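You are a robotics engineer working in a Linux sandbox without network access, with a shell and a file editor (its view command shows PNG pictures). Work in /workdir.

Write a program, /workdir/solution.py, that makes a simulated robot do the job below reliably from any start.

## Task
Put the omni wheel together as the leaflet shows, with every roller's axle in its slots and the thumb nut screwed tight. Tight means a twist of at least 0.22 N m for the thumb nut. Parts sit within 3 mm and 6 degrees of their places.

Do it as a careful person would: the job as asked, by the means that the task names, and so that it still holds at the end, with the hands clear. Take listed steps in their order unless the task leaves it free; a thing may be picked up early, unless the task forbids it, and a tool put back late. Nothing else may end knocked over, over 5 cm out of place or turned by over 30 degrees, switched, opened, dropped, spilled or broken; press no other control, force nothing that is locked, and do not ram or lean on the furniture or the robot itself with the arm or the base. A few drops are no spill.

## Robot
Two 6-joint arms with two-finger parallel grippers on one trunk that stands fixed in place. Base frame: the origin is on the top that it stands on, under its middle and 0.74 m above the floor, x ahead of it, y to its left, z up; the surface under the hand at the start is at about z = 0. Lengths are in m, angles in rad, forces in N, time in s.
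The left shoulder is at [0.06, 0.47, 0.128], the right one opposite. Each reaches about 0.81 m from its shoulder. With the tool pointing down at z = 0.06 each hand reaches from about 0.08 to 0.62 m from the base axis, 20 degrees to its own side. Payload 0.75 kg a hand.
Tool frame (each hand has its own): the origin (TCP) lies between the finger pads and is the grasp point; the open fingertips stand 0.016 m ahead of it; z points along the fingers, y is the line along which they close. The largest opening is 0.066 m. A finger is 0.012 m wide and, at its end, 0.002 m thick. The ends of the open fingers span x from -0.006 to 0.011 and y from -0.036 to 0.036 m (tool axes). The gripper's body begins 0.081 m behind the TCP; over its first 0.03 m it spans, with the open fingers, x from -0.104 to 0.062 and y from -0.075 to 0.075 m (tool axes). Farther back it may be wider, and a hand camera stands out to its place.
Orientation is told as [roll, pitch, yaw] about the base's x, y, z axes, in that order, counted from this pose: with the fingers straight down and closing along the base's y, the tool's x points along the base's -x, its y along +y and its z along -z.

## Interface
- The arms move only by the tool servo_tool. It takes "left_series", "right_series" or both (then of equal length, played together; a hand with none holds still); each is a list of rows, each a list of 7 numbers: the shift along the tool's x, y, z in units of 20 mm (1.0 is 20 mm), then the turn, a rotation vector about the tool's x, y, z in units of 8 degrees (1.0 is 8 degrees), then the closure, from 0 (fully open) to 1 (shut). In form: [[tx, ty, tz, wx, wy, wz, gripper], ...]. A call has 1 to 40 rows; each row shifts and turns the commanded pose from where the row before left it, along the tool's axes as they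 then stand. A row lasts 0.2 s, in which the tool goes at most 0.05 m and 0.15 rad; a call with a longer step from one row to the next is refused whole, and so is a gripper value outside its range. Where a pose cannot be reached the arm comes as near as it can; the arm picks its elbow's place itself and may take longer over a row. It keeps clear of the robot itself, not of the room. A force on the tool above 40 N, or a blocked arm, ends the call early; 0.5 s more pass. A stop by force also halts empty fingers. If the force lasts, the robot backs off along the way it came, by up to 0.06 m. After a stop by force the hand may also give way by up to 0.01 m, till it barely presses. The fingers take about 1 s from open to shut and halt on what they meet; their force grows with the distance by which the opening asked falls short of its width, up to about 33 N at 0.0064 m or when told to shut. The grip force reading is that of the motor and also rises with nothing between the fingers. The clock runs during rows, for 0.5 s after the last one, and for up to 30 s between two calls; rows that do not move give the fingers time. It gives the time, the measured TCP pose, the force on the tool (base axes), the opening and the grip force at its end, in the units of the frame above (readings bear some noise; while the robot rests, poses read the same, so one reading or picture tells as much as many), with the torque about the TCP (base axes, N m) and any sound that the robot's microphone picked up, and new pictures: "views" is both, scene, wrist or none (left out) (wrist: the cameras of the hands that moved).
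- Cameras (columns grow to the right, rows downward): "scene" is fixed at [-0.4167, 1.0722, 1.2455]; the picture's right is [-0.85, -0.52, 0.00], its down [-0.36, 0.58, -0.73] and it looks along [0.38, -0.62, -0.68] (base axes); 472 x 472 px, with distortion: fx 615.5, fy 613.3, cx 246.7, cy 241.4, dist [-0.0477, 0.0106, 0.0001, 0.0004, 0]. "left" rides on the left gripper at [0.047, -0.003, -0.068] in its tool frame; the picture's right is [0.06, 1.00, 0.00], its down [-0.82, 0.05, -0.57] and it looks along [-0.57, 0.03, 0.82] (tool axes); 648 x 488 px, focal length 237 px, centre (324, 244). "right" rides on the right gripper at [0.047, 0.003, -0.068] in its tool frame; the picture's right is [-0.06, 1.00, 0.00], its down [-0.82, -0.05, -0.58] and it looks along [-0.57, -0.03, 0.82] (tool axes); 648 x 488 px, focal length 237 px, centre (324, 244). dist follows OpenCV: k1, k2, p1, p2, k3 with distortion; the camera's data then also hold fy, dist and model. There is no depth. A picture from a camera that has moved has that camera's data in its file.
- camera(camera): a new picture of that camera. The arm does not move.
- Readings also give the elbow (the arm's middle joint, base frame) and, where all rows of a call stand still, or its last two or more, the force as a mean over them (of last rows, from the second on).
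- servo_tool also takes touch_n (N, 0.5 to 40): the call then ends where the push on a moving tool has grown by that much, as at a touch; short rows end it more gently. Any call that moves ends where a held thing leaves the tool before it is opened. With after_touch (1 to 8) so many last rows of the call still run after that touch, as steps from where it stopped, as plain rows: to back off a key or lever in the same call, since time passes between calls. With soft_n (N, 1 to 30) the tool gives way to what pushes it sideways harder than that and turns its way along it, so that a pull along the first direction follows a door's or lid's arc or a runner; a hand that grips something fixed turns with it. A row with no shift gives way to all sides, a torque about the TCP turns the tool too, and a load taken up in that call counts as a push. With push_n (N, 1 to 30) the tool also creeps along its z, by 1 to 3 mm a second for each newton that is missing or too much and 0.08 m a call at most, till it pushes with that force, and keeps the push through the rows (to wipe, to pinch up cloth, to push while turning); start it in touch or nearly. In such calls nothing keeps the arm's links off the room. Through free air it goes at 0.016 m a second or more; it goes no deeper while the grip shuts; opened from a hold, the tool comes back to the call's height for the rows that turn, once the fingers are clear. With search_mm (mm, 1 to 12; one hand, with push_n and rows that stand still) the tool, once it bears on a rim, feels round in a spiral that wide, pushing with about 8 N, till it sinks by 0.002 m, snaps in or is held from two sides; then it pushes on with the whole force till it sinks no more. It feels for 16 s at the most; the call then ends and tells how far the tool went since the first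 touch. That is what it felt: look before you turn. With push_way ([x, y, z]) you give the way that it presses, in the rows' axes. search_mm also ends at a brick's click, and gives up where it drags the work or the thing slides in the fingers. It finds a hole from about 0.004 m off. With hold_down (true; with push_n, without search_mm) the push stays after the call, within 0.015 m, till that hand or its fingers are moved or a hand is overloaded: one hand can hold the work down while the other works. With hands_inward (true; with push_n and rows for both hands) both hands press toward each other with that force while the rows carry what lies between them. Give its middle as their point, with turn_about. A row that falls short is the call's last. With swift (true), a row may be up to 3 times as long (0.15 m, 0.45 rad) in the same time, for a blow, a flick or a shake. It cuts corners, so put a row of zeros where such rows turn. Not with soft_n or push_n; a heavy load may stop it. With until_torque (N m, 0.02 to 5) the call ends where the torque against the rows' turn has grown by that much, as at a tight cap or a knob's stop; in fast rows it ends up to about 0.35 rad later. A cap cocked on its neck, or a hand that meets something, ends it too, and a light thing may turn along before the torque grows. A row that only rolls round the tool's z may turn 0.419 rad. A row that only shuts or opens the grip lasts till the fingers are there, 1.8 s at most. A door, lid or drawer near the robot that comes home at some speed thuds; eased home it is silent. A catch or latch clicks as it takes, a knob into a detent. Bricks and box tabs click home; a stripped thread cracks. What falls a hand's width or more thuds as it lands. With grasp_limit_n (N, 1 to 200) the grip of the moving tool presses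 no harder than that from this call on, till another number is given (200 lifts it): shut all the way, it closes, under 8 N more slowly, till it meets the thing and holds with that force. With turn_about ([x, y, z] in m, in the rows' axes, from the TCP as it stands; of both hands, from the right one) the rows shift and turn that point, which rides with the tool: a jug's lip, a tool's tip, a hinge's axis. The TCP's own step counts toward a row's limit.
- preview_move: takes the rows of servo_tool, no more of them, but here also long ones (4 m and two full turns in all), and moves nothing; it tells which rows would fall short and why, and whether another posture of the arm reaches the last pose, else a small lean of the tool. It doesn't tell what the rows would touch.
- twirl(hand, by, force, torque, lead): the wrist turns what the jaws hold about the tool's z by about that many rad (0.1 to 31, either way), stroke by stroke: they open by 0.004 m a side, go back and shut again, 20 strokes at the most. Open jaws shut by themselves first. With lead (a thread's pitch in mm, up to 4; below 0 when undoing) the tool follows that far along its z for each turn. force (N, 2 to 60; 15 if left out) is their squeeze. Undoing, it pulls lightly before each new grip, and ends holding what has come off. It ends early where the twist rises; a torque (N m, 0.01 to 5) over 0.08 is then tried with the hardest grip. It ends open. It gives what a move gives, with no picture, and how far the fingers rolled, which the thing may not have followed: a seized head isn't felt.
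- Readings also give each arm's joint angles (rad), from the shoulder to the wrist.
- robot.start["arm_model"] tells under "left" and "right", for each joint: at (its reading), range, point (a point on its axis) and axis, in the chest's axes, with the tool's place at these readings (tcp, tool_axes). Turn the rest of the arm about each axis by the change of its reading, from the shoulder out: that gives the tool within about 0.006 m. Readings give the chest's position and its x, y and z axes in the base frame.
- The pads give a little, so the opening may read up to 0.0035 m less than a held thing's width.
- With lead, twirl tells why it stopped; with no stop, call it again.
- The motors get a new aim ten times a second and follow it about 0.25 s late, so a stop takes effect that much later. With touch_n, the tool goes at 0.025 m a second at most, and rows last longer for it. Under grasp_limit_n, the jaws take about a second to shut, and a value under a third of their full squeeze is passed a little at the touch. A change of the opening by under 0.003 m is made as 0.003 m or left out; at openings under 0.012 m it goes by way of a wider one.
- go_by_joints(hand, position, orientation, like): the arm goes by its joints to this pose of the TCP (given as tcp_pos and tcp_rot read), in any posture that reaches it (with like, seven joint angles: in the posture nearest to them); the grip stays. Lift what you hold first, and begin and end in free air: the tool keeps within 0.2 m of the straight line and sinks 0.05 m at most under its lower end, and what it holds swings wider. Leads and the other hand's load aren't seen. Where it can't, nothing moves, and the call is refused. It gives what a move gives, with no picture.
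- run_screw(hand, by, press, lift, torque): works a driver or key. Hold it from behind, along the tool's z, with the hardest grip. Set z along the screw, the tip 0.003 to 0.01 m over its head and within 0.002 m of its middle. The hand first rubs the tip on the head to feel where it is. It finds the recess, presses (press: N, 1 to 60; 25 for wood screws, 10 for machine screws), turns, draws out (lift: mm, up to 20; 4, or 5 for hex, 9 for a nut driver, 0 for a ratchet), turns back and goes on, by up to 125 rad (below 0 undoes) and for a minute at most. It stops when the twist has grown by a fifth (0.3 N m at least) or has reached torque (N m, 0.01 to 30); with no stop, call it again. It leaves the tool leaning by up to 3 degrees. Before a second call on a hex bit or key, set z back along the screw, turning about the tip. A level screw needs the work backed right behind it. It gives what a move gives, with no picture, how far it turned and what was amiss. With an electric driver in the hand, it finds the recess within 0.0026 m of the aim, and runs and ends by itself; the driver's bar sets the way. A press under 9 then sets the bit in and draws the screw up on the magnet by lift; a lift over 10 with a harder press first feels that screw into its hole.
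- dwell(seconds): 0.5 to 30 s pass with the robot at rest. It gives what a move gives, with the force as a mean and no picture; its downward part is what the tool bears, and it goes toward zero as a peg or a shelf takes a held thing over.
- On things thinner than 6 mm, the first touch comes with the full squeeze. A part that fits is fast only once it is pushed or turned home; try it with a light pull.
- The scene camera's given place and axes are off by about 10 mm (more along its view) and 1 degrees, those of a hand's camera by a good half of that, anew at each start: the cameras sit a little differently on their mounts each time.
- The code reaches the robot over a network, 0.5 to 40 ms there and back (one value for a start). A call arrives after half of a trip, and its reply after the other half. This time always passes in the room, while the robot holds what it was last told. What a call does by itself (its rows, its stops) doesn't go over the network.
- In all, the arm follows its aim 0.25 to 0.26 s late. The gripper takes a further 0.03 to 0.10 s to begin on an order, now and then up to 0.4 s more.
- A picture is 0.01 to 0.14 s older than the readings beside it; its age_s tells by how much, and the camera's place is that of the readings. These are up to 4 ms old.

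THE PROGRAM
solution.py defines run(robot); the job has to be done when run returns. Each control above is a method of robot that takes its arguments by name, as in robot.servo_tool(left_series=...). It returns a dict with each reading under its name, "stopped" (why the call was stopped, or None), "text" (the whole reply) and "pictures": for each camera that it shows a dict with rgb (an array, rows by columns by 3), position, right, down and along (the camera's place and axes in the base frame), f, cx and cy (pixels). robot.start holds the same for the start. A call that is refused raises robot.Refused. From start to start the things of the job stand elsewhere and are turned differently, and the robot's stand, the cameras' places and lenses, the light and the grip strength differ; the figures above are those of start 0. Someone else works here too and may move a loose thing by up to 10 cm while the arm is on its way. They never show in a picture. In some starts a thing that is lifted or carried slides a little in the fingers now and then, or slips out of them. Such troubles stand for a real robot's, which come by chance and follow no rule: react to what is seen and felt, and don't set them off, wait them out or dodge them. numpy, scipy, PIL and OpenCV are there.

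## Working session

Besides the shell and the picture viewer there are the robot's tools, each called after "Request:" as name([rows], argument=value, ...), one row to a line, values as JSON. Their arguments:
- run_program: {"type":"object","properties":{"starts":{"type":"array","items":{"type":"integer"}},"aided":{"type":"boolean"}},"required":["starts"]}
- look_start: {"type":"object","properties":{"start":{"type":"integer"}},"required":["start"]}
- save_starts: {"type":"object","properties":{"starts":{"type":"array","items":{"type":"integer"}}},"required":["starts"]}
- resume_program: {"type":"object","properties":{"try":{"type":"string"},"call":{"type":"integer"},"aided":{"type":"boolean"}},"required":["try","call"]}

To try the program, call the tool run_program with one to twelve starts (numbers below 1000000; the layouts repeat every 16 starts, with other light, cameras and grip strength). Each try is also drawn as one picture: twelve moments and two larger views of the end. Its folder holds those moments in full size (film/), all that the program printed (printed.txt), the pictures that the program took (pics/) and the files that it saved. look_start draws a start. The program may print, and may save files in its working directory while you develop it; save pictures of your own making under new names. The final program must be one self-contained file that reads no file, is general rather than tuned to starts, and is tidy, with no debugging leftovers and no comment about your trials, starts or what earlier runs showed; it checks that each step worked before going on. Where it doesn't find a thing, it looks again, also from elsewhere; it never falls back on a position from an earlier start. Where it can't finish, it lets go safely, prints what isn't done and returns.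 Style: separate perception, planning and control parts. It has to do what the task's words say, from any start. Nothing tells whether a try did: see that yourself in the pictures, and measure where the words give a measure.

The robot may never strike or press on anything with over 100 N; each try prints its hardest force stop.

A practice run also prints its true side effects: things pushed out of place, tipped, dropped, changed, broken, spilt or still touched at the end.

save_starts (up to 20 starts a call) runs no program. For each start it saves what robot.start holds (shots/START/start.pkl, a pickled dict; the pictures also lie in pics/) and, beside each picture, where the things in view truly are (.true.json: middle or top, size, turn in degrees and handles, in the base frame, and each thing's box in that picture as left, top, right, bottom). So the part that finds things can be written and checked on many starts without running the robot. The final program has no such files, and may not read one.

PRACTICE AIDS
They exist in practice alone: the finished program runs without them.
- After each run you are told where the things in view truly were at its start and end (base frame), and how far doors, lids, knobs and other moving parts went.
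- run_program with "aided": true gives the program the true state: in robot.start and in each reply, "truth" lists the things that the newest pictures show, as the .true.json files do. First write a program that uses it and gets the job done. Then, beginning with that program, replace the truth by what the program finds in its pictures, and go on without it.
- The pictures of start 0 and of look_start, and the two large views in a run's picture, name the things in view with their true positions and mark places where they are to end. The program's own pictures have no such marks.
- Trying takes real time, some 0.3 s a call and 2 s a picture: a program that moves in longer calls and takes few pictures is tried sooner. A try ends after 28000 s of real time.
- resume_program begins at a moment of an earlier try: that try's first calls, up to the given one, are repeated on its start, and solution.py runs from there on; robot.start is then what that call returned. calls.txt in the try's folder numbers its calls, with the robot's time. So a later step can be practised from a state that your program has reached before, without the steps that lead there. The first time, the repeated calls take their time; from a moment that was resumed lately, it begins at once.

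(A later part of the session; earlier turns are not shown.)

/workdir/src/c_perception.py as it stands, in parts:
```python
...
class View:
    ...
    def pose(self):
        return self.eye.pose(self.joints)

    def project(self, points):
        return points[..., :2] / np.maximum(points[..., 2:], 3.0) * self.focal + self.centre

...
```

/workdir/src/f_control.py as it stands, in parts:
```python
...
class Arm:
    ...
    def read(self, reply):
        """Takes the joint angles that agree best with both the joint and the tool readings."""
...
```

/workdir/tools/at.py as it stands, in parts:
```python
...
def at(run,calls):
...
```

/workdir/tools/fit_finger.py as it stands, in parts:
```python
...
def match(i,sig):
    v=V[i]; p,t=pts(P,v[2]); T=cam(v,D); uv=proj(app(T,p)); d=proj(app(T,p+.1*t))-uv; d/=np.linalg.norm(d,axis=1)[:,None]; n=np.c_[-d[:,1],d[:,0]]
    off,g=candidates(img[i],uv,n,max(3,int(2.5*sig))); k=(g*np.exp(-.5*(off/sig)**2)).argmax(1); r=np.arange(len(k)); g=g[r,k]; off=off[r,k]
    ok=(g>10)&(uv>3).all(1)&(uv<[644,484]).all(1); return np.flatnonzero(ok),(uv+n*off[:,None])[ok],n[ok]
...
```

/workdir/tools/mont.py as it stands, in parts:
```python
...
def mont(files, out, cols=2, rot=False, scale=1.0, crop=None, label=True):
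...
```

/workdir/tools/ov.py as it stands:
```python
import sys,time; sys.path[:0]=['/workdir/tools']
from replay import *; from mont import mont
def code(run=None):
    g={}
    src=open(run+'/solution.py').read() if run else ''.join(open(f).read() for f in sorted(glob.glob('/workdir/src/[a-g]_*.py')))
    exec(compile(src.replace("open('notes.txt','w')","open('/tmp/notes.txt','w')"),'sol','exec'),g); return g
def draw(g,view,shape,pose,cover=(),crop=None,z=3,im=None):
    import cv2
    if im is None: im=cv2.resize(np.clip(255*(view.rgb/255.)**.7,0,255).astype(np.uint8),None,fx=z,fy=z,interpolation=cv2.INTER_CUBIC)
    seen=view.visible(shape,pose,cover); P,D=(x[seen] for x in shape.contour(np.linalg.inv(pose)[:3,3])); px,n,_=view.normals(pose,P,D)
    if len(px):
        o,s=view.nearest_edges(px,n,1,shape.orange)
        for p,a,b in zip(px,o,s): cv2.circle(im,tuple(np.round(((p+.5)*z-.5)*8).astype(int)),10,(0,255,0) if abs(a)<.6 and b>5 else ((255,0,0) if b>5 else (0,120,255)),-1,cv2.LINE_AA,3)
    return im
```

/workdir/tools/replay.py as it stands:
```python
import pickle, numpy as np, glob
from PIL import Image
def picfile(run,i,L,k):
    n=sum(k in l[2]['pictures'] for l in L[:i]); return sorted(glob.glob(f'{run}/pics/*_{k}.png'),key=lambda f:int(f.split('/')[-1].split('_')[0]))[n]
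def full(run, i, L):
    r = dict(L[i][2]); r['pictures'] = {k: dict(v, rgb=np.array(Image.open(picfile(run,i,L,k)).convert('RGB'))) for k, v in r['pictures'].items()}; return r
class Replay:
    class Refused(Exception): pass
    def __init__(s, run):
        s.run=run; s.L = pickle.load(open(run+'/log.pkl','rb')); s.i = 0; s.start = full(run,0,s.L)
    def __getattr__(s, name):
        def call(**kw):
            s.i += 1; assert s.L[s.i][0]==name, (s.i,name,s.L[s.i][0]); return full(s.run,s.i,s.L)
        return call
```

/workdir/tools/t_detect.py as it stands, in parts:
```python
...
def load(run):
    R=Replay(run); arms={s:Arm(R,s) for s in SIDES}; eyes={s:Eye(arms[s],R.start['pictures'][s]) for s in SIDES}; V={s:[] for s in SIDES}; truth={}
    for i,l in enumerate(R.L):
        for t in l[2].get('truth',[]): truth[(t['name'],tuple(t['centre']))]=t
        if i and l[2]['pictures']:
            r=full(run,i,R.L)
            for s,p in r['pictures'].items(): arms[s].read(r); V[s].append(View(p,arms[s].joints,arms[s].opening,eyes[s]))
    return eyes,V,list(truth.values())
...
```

View /workdir/runs/031_start102/film.png

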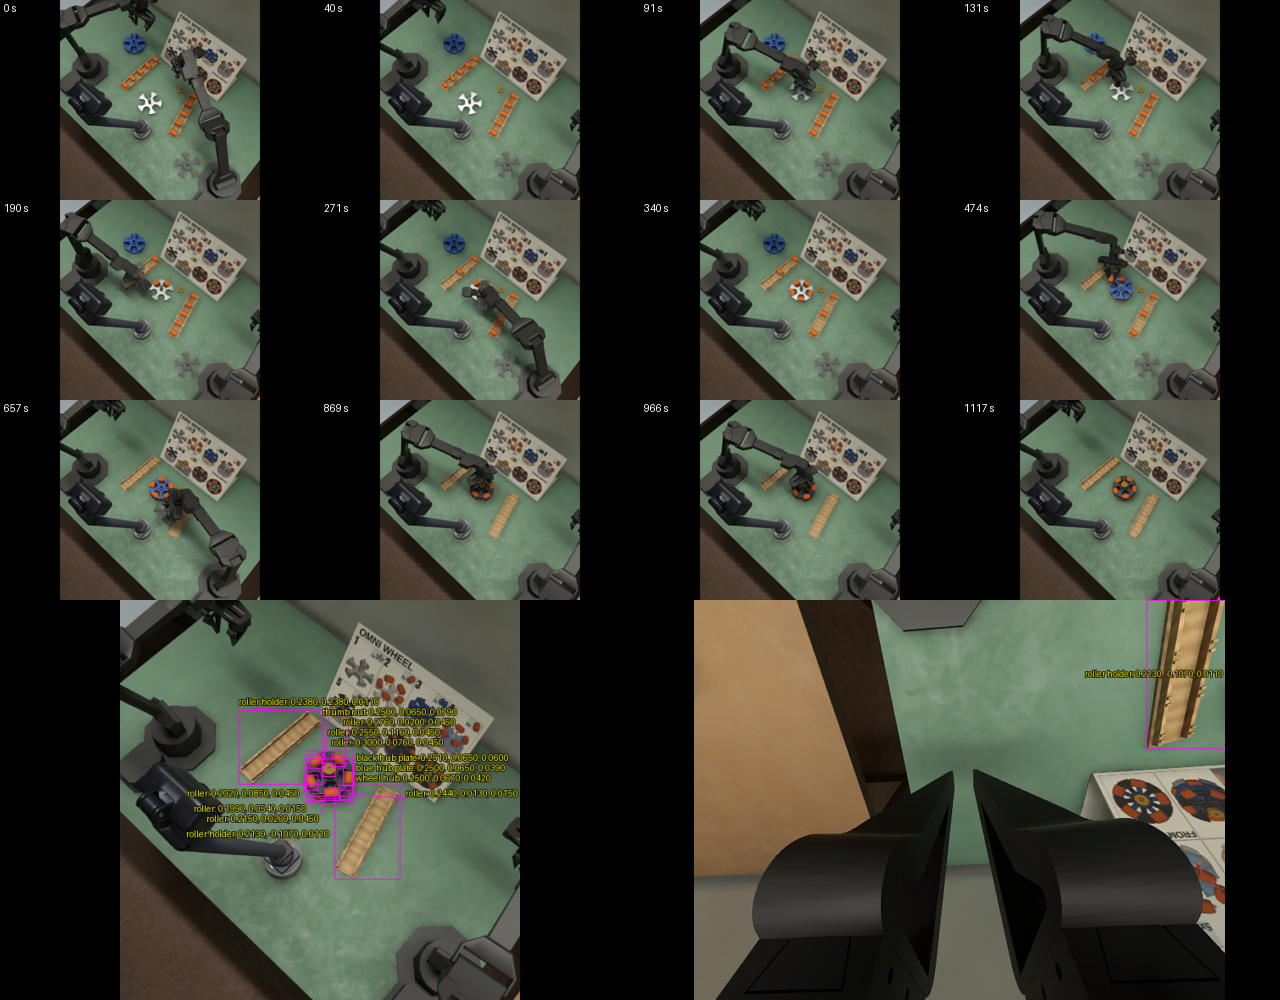

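```bash
cd /workdir/runs; echo 101; grep -B9 -A3 SETBACK 031_start101/notes.txt | cut -c1-150; echo 105; grep -B8 -A1 SETBACK 031_start105/notes.txt | cut -c1-150; echo 110; grep -B5 -A1 SETBACK 031_start110/notes.txt | cut -c1-150; echo 106; grep -B5 "SETBACK the nut is not" 031_start106/notes.txt | cut -c1-150; echo 111; grep -B5 "SETBACK the nut is not" 031_start111/notes.txt | cut -c1-150; echo 102;  grep -B5 "SETBACK" 031_start102/notes.txt | cut -c1-150; cat ../tools/at.py; cat ../tools/vw.py; cat ../tools/mont.py
```

```text
101
338 659s plate entry [ 0.  -0.4 -0. ]deg [ 0.7 -0.4 11.9]
339 662s plate down [ 0.1 -0.2  0. ]deg [-0.1  0.4  1.8]
341 665s load black 0.81/185
341 665s slid [-0.1 -0.7  0.1]deg [ 0.1 -0.  -0. ]
341 665s plate end [-0.   0.2  0.2]deg [0.4 0.3 0.2]
345 672s star black 0.83/202
345 672s next nut right 0.96 False
347 680s nut  0.93/71
353 688s pick nut [-1.1 -0.4 -0.4]deg [-1.6 -1.4  3.1]
353 688s SETBACK the fingers do not get down to the nut
372 730s star black 0.84/239
372 730s star black 0.85/101
372 730s star black 0.75/160
105
117 239s seated [-0.  -0.7  0.2]deg [-0.3  0.1 -0.6]
117 239s next roller right 1.25 True
120 252s roller  0.94/82
123 257s pick roller [-0.1  0.4 -0.2]deg [-0.7 -0.   1. ]
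127 269s star hub 0.68/142
129 272s load roller 0.80/40
129 272s slid [ 0.  -3.2  0.4]deg [ 0.3 -0.1  1.3]
129 272s star hub 0.65/114
129 272s SETBACK the wheel is not where it was
148 322s star hub 0.90/47
--
148 322s nut  0.50/53
148 322s nut  0.23/18
148 322s nut  0.80/86
148 322s nut  0.34/28
148 322s nut  0.35/24
148 322s survey [] set()
148 322s fallen parts {}
150 336s star hub 0.61/158
150 336s SETBACK the wheel is not where it was
168 378s star hub 0.88/53
110
351 687s slid [-0.3  0.1  0. ]deg [-0.  -0.2  0.1]
351 687s plate end [-0.1  0.1  0. ]deg [ 1.  -0.6  0.3]
355 694s star black 0.85/235
355 694s next nut right 1.89 True
357 700s nut  0.18/17
357 700s SETBACK the nut is not where it was
376 743s star black 0.87/236
106
444 925s fallen parts {}
446 935s load nut 0.82/46
454 946s nut  0.97/60
454 946s next nut right 1.26 True
456 950s nut  0.65/66
456 950s SETBACK the nut is not where it was
111
439 864s fallen parts {}
441 872s load nut 0.91/48
449 884s nut  0.80/72
449 884s next nut right 1.63 True
451 889s nut  0.63/64
451 889s SETBACK the nut is not where it was
102
331 658s star blue 0.89/206
333 663s load black 0.91/256
333 663s slid [-0. -0.  0.]deg [ 0.1 -0.   0. ]
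334 666s plate0 40.30 [ 0.   0.  -0.1]deg [ 0.2  1.1 39.6]
337 669s plate 40.30 [ 0.   0.1 -0. ]deg [-0.   0.1 39.5]
339 672s SETBACK the right arm was stopped: stopped in row 8 (right hand): the held thing left the tool; the commanded pose is now the measured one
# replays a run with its own code and hands back (job, views, fits) at chosen calls
from ov import *
class Stop(BaseException): pass
def at(run,calls):
    run='/workdir/runs/'+run; g=code(run); R=Replay(run); fits={}; job=[]
    g['snap']=lambda job:None; g['Recorder'].save=lambda s:None
    fit=g['View'].fit; init=g['Assembly'].__init__; look=g['Hand'].look
    def f(s,shape,start,spread,cover=(),*a,**k):
        r=fit(s,shape,start,spread,cover,*a,**k)
        if R.i in calls: fits.setdefault(R.i,[]).append(dict(view=s,shape=shape,start=start,cover=cover,fit=r,pose=s.pose,name=[n for n,x in g['SHAPES'].items() if x is shape]))
        return r
    def i2(s,r): job.append(s); init(s,r)
    send=g['Arm'].send
    def s2(s,*a,**k):
        if R.i>=max(calls): raise Stop
        return send(s,*a,**k)
    g['View'].fit=f; g['Assembly'].__init__=i2; g['Arm'].send=s2; g['Assembly'].withdraw=lambda s:None
    try: g['run'](R)
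    except Stop: pass
    return g,job[0],fits
# views of a recorded run, with the current source
from ov import *
import re
g=code(); g['note']=lambda *a:None; globals().update({k:v for k,v in g.items() if not k.startswith('__')})
np.set_printoptions(precision=1,suppress=True,linewidth=200)
class U(pickle.Unpickler):
    def find_class(s,m,n): return g[n] if n in g and m in('solution','__main__','builtins') and n[0].isupper() else super().find_class(m,n)
def setup(run,state):
    run='/workdir/runs/'+run; L=pickle.load(open(run+'/log.pkl','rb'))
    fs=sorted(glob.glob(run+'/state_*.pkl'),key=lambda f:int(re.findall(r'(\d+)\.pkl',f)[0])); f=[f for f in fs if int(re.findall(r'(\d+)\.pkl',f)[0])<=state][-1]
    d=pickle.load(open(f,'rb')); eyes={}; arms={}
    for s,h in d['hands'].items():
        e=eyes[s]=Eye.__new__(Eye); vars(e).update(h['eye']); a=arms[s]=Arm.__new__(Arm); vars(a).update(h['arm'])
    w=World(list(eyes.values())); vars(w).update(d['world']); vars(w.calibration).update(d['cal'])
    def views(lo,hi):
        V=[]
        for i in range(lo,hi+1):
            for s in L[i][2]['pictures']:
                r=full(run,i,L); arms[s].read(r); v=View(r['pictures'][s],arms[s].joints,arms[s].opening,eyes[s]); v.truth=r.get('truth',[]); v.call=i; V.append(v)
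        return V
    return w,eyes,views
def fresh(run):
    run='/workdir/runs/'+run; L=pickle.load(open(run+'/log.pkl','rb'))
    class R: start=full(run,0,L)
    arms={s:Arm(R,s) for s in SIDES}; eyes={s:Eye(arms[s],R.start['pictures'][s]) for s in SIDES}
    def views(lo,hi):
        V=[]
        for i in range(lo,hi+1):
            for s in L[i][2]['pictures']:
                r=full(run,i,L); arms[s].read(r); v=View(r['pictures'][s],arms[s].joints,arms[s].opening,eyes[s]); v.truth=r.get('truth',[]); v.call=i; v.side=s; V.append(v)
        return V
    V=views(1,20)
    for s in SIDES:
        own=[v for v in V if v.side==s]; eyes[s].mount,eyes[s].table_tint=find_mount(own),find_table_tint(own)
    w=World(list(eyes.values())); w.survey(V); return w,eyes,views
import sys
from PIL import Image, ImageDraw
def mont(files, out, cols=2, rot=False, scale=1.0, crop=None, label=True):
    ims=[]
    for f in files:
        im = Image.open(f).convert('RGB') if isinstance(f,str) else Image.fromarray(f)
        if crop: im=im.crop(crop)
        if rot: im=im.rotate(180)
        if scale!=1: im=im.resize((int(im.width*scale),int(im.height*scale)),Image.LANCZOS)
        if label and isinstance(f,str): ImageDraw.Draw(im).text((3,3),f.split('/')[-1],fill=(255,255,0))
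        ims.append(im)
    w=max(i.width for i in ims); h=max(i.height for i in ims)
    M=Image.new('RGB',(w*cols,h*((len(ims)+cols-1)//cols)))
    for i,im in enumerate(ims): M.paste(im,(w*(i%cols),h*(i//cols)))
    M.save(out)
```

```bash
cd /workdir/tools; cat ov.py; ls ../runs/031_start105/pics | head -5; ls ../runs/031_start105/
```

```text
import sys,time; sys.path[:0]=['/workdir/tools']
from replay import *; from mont import mont
def code(run=None):
    g={}
    src=open(run+'/solution.py').read() if run else ''.join(open(f).read() for f in sorted(glob.glob('/workdir/src/[a-g]_*.py')))
    exec(compile(src.replace("open('notes.txt','w')","open('/tmp/notes.txt','w')"),'sol','exec'),g); return g
def draw(g,view,shape,pose,cover=(),crop=None,z=3,im=None):
    import cv2
    if im is None: im=cv2.resize(np.clip(255*(view.rgb/255.)**.7,0,255).astype(np.uint8),None,fx=z,fy=z,interpolation=cv2.INTER_CUBIC)
    seen=view.visible(shape,pose,cover); P,D=(x[seen] for x in shape.contour(np.linalg.inv(pose)[:3,3])); px,n,_=view.normals(pose,P,D)
    if len(px):
        o,s=view.nearest_edges(px,n,1,shape.orange)
        for p,a,b in zip(px,o,s): cv2.circle(im,tuple(np.round(((p+.5)*z-.5)*8).astype(int)),10,(0,255,0) if abs(a)<.6 and b>5 else ((255,0,0) if b>5 else (0,120,255)),-1,cv2.LINE_AA,3)
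    return im
000_left.json
000_left.png
000_right.json
000_right.png
000_scene.json
calls.txt
film
film.png
log.pkl
notes.txt
pics
printed.txt
solution.py
state_117.pkl
state_148.pkl
state_168.pkl
state_175.pkl
state_196.pkl
state_20.pkl
state_223.pkl
state_245.pkl
state_271.pkl
state_294.pkl
state_322.pkl
state_343.pkl
state_358.pkl
state_388.pkl
state_409.pkl
state_42.pkl
state_68.pkl
state_89.pkl
```

```bash
cd /workdir/tools; cat > t_show.py <<'EOF'
from at import *
def show(items,out='/workdir/view/a.png',cols=2,z=2):
    ims=[]
    for run,calls in items:
        g,job,fits=at(run,calls)
        for c in calls:
            f=fits[c][-1]; im=draw(g,f['view'],f['shape'],f['fit'].pose,f['cover'],z=z)
            print(run,c,[(x['name'],round(x['fit'].support,2),x['fit'].count) for x in fits[c]], (f['pose']@f['fit'].pose)[:3,3].round(1), round(g['slant'](f['pose']@f['fit'].pose)*57.3,1))
            p=f['view'].project(f['fit'].pose[:3,3])*z; x=int(np.clip(p[0]-320,0,im.shape[1]-640)); y=int(np.clip(p[1]-260,0,im.shape[0]-520))
            ims.append(im[y:y+520,x:x+640])
    mont(ims,out,cols)
if __name__=='__main__': show(eval(sys.argv[1]),z=int(sys.argv[2]) if len(sys.argv)>2 else 2)
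EOF
time python3 t_show.py "[('031_start105',[127,129,150])]"
```

```text
Setback: the wheel is not where it was
Setback: the wheel is not where it was
150 336s END real 33
031_start105 127 [(['hub'], 0.67, 139), (['hub'], 0.68, 142)] [176.4 133.2   0.8] 0.1
031_start105 129 [(['roller'], 0.8, 40), (['hub'], 0.62, 107), (['hub'], 0.65, 114)] [176.7 132.2  -0. ] 0.2
031_start105 150 [(['hub'], 0.61, 158), (['hub'], 0.61, 159)] [175.8 132.7   0.1] 0.1
real	0m34.891s
user	0m36.124s
sys	0m0.324s
```

View /workdir/view/a.png

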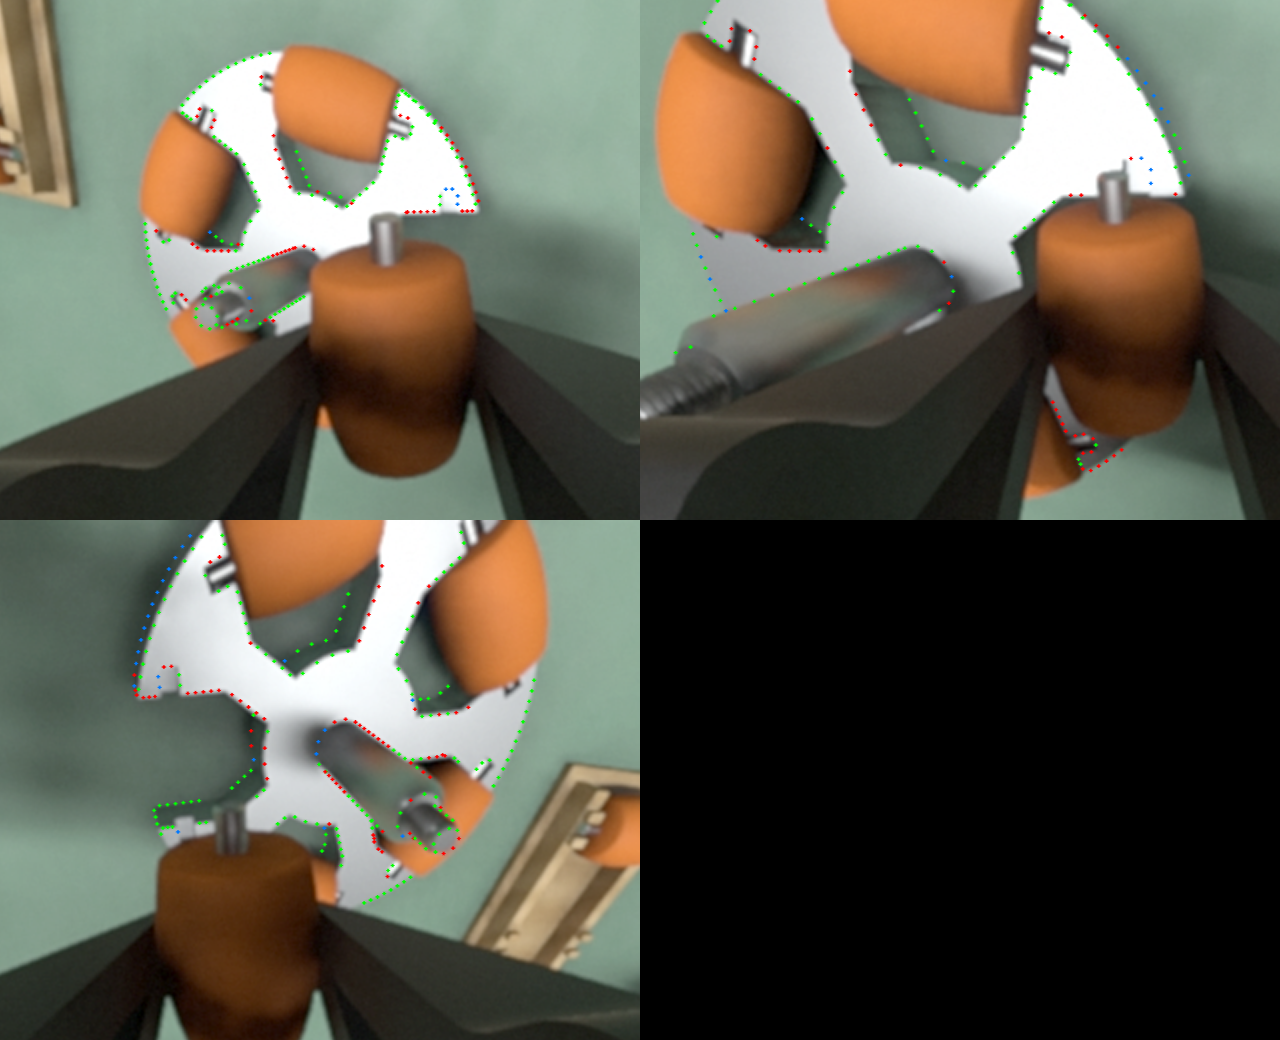

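```bash
cd /workdir/tools; (python3 t_show.py "[('031_start106',[425,454,456]),('031_start111',[449,451]),('031_start110',[357])]" 2>&1 | grep 031_) ; cd ../runs; python3 - <<'EOF'
import glob,re,collections,numpy as np
D=collections.defaultdict(list)
for f in sorted(glob.glob('031_*/notes.txt')):
    L=open(f).read().splitlines(); sv={l.split()[0] for l in L if ' survey ' in l}
    for l in L:
        m=re.match(r'(\d+) \S+ (star \w+|load \w+|nut|roller|started nut) +([\d.]+)/(\d+)',l)
        if m and m[1] not in sv: D[m[2]].append((float(m[3]),int(m[4]),f[9:12],m[1]))
for k,v in D.items():
    v.sort(); print(k,len(v),np.percentile([x[0] for x in v],[5,25,50]).round(2),v[:5],'mincount',min(x[1] for x in v))
EOF
```

```text
031_start106 425 [(['nut'], 0.88, 49), (['black'], 0.76, 142), (['black'], 0.76, 141)] [369.7 -96.   48.2] 0.3
031_start106 454 [(['nut'], 0.97, 60)] [256.1 -34.4   1.6] 0.1
031_start106 456 [(['nut'], 0.65, 66)] [256.3 -33.9  -0.4] 0.4
031_start111 449 [(['nut'], 0.8, 72)] [ 118.7 -105.     0.4] 0.8
031_start111 451 [(['nut'], 0.63, 64)] [ 118.7 -105.    -0.9] 0.1
031_start110 357 [(['nut'], 0.18, 17)] [ 58.5 -75.2   9.4] 0.2
star hub 205 [0.84 0.9  0.93] [(0.61, 158, '105', '150'), (0.65, 114, '105', '129'), (0.68, 142, '105', '127'), (0.75, 175, '101', '110'), (0.8, 262, '111', '73')] mincount 114
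roller 244 [0.84 0.92 0.96] [(0.7, 59, '106', '253'), (0.79, 67, '101', '125'), (0.79, 68, '104', '78'), (0.79, 69, '106', '69'), (0.8, 70, '111', '41')] mincount 59
load roller 123 [0.69 0.78 0.82] [(0.45, 23, '111', '329'), (0.61, 33, '101', '253'), (0.67, 33, '104', '206'), (0.67, 34, '108', '212'), (0.68, 34, '104', '322')] mincount 23
star blue 221 [0.76 0.88 0.9 ] [(0.69, 174, '105', '322'), (0.71, 206, '105', '329'), (0.72, 117, '105', '305'), (0.73, 147, '111', '302'), (0.73, 176, '111', '344')] mincount 80
load blue 37 [0.81 0.85 0.89] [(0.8, 358, '106', '185'), (0.81, 352, '100', '169'), (0.81, 440, '104', '191'), (0.82, 370, '106', '167'), (0.83, 363, '100', '180')] mincount 288
star black 193 [0.76 0.82 0.87] [(0.67, 243, '105', '345'), (0.73, 168, '104', '481'), (0.74, 145, '106', '483'), (0.74, 259, '105', '358'), (0.75, 141, '106', '391')] mincount 140
load black 36 [0.72 0.76 0.82] [(0.68, 195, '111', '371'), (0.72, 195, '110', '336'), (0.72, 207, '105', '353'), (0.73, 197, '110', '351'), (0.73, 209, '111', '353')] mincount 170
nut 26 [0.64 0.77 0.84] [(0.18, 17, '110', '357'), (0.63, 64, '111', '451'), (0.65, 66, '106', '456'), (0.75, 77, '101', '392'), (0.75, 77, '106', '477')] mincount 17
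load nut 21 [0.76 0.79 0.81] [(0.72, 41, '111', '420'), (0.76, 57, '106', '483'), (0.76, 57, '111', '386'), (0.76, 58, '107', '373'), (0.77, 56, '110', '403')] mincount 41
started nut 139 [0.69 0.77 0.81] [(0.65, 65, '111', '615'), (0.66, 67, '106', '506'), (0.66, 67, '106', '515'), (0.66, 67, '106', '546'), (0.67, 68, '106', '526')] mincount 65
```

View /workdir/view/a.png

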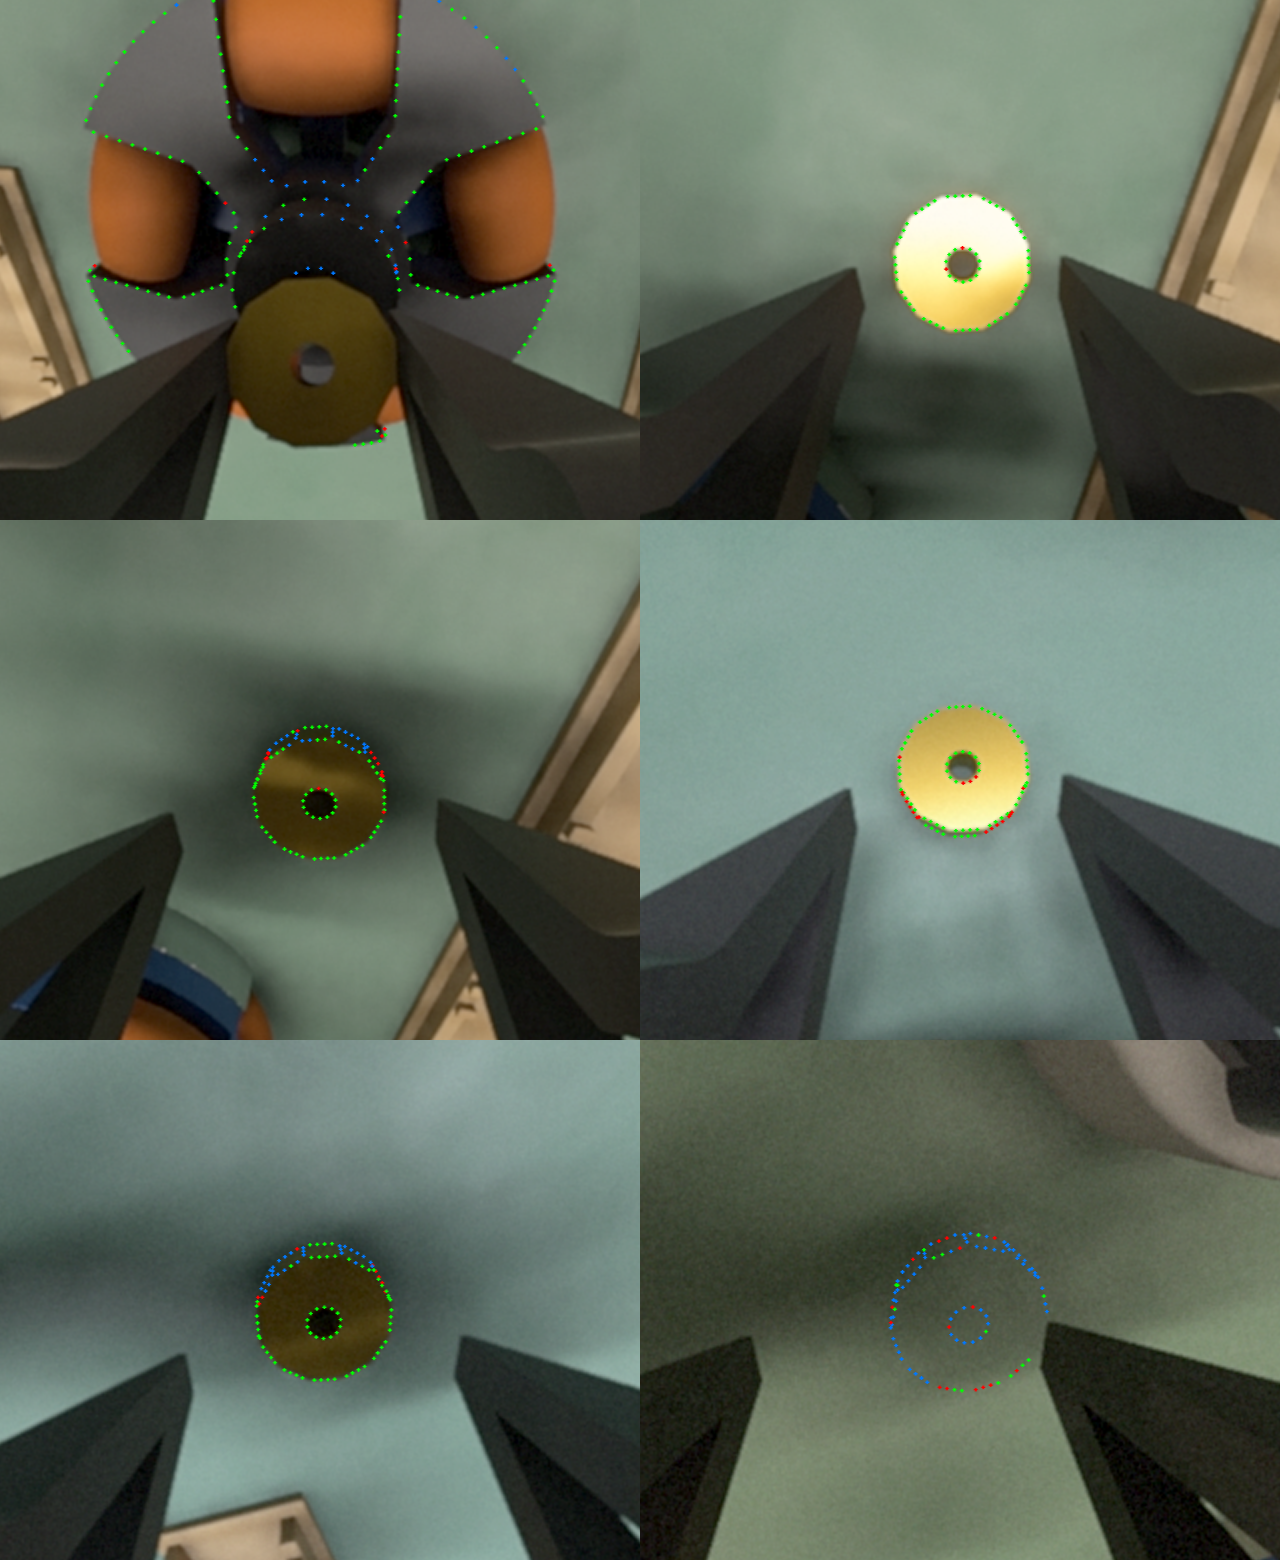

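```bash
cd /workdir/runs; for d in 02[5-9]_* 031_*; do [ -f $d/notes.txt ] && grep -E "^[0-9]+ [0-9]+s (over|down) " $d/notes.txt | cut -d' ' -f3- | paste - - | sed "s/^/$d /"; done | awk '{print}' | sort -t']' -k2 | python3 -c "
import sys,re
R=[]
for l in sys.stdin:
    v=[list(map(float,x.split())) for x in re.findall(r'\[(.*?)\]',l)]
    if len(v)==2: R.append((v[1][2],l.split()[0],v))
for z,n,v in sorted(R): print(n,v[0],v[1],'moved %.1f'%((v[0][0]-v[1][0])**2+(v[0][1]-v[1][1])**2)**.5)
"; python3 - <<'EOF'
import pickle,numpy as np
np.set_printoptions(precision=4,suppress=True,linewidth=200)
L=pickle.load(open('/workdir/runs/031_start101/log.pkl','rb'))
for i in range(347,354): r=L[i][2]; print(i,L[i][0],L[i][1],np.array(r['right_tcp_pos']),r['right_joint angles'],r['right_ft_force'])
EOF
```

```text
031_start105 [0.6, -0.1, 15.0] [0.2, 0.2, 7.5] moved 0.5
031_start104 [0.1, -0.1, 14.4] [-0.1, 0.3, 7.6] moved 0.4
028_start10 [-0.7, 0.6, 13.7] [-0.6, 0.2, 7.7] moved 0.4
029_start0 [-0.4, 0.3, 14.0] [-0.3, -0.6, 7.8] moved 0.9
031_start109 [-1.0, -1.1, 15.1] [-0.5, 0.3, 7.8] moved 1.5
028_start3 [0.2, 0.3, 13.1] [-0.3, 0.1, 7.9] moved 0.5
028_start8 [-0.2, -0.7, 14.6] [0.3, -0.3, 7.9] moved 0.6
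029_start1 [-0.2, -0.3, 15.6] [-0.5, -0.1, 7.9] moved 0.4
028_start13 [-0.2, 0.8, 13.6] [0.5, 0.9, 8.0] moved 0.7
029_start5 [-0.0, -0.3, 14.7] [0.2, -0.0, 8.0] moved 0.4
029_start6 [0.3, 0.2, 14.5] [0.2, 0.5, 8.0] moved 0.3
031_start108 [-0.1, -0.2, 14.1] [-0.1, 0.1, 8.0] moved 0.3
031_start111 [0.1, -0.2, 14.4] [-0.4, 0.3, 8.0] moved 0.7
028_start14 [0.0, 0.6, 14.2] [-0.4, 0.3, 8.1] moved 0.5
031_start107 [-0.2, 0.1, 14.9] [-0.3, -0.7, 8.1] moved 0.8
025_start6 [-0.0, 0.1, 14.2] [-0.2, 0.2, 8.2] moved 0.2
026_start15 [-1.0, -0.3, 15.4] [-0.1, -0.3, 8.2] moved 0.9
029_start15 [-0.2, 0.2, 14.4] [-0.5, 0.2, 8.2] moved 0.3
031_start106 [0.2, 0.2, 15.5] [-0.2, 0.6, 8.2] moved 0.6
029_start12 [-0.3, 0.1, 14.2] [-0.7, 0.6, 8.3] moved 0.6
028_start7 [0.1, -0.0, 15.1] [0.3, 0.7, 8.4] moved 0.7
031_start101 [0.0, -0.1, 14.1] [0.2, 0.3, 8.4] moved 0.4
031_start103 [0.2, -0.5, 14.2] [-0.1, 0.1, 8.4] moved 0.7
026_start11 [0.6, 0.7, 14.5] [-0.8, -0.6, 8.6] moved 1.9
029_start11 [0.1, -0.0, 14.0] [-0.3, 0.1, 8.9] moved 0.4
029_start4 [0.1, 0.3, 15.7] [-0.5, 0.1, 10.4] moved 0.6
029_start2 [-0.3, -0.4, 15.0] [-0.4, -0.3, 10.8] moved 0.1
031_start100 [-0.2, 0.4, 14.8] [-0.4, -0.7, 10.9] moved 1.1
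031_start102 [1.0, -0.0, 14.4] [0.4, 0.4, 10.9] moved 0.7
028_start9 [-1.2, -1.6, 14.4] [-2.7, -1.5, 11.5] moved 1.5
031_start110 [-0.5, -0.3, 15.4] [0.0, 0.1, 12.1] moved 0.6
025_start0 [0.4, 0.3, 14.9] [-1.5, -0.4, 12.5] moved 2.0
025_start1 [0.8, 0.2, 12.4] [1.1, 0.1, 12.5] moved 0.3
025_start10 [0.3, 0.1, 14.1] [-0.4, -1.2, 12.5] moved 1.5
025_start4 [-0.3, 1.0, 17.0] [0.4, 0.8, 12.6] moved 0.7
031_start111 [-0.3, -0.1, 15.3] [-1.2, -1.8, 12.8] moved 1.9
029_start15 [-0.4, 0.3, 14.7] [-1.7, -1.4, 12.9] moved 2.1
026_start5 [0.0, -0.5, 14.8] [-0.5, -1.3, 13.1] moved 0.9
031_start106 [-0.2, -0.0, 14.3] [-2.1, -2.4, 13.1] moved 3.1
029_start5 [-0.3, -0.3, 15.2] [-1.5, -2.2, 13.2] moved 2.2
029_start11 [0.3, 0.1, 15.3] [0.2, -1.4, 13.3] moved 1.5
025_start14 [0.8, 0.9, 14.6] [-0.8, -2.0, 13.7] moved 3.3
347 servo_tool {'right_series': 1, 'views': 'wrist'} [ 0.0842 -0.0969  0.0468] [1.438, 0.229, 0.0, 1.911, 0.15, 1.035, 1.429] [0.6, 5.4, 4.1]
348 servo_tool {'right_series': 12} [ 0.077  -0.0965  0.0157] [1.449, 0.295, 0.0, 1.939, 0.178, 0.953, 1.384] [0.1, 6.5, 2.5]
349 servo_tool {'right_series': 2} [ 0.0769 -0.0956  0.0157] [1.449, 0.295, 0.0, 1.939, 0.182, 0.949, 1.381] [1.4, 8.8, -4.4]
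350 servo_tool {'right_series': 2} [ 0.077  -0.0951  0.0159] [1.449, 0.293, 0.0, 1.941, 0.182, 0.946, 1.379] [0.7, 10.5, -4.3]
351 servo_tool {'right_series': 2} [ 0.077  -0.0935  0.0188] [1.449, 0.284, 0.0, 1.941, 0.182, 0.944, 1.377] [2.7, 14.9, -2.7]
352 servo_tool {'right_series': 2} [ 0.0772 -0.0969  0.0154] [1.449, 0.284, 0.0, 1.955, 0.182, 0.93, 1.377] [2.3, 13.3, -1.1]
353 servo_tool {'right_series': 2} [ 0.0772 -0.0965  0.0155] [1.449, 0.284, 0.0, 1.955, 0.182, 0.929, 1.377] [0.5, 1.0, -5.6]
```

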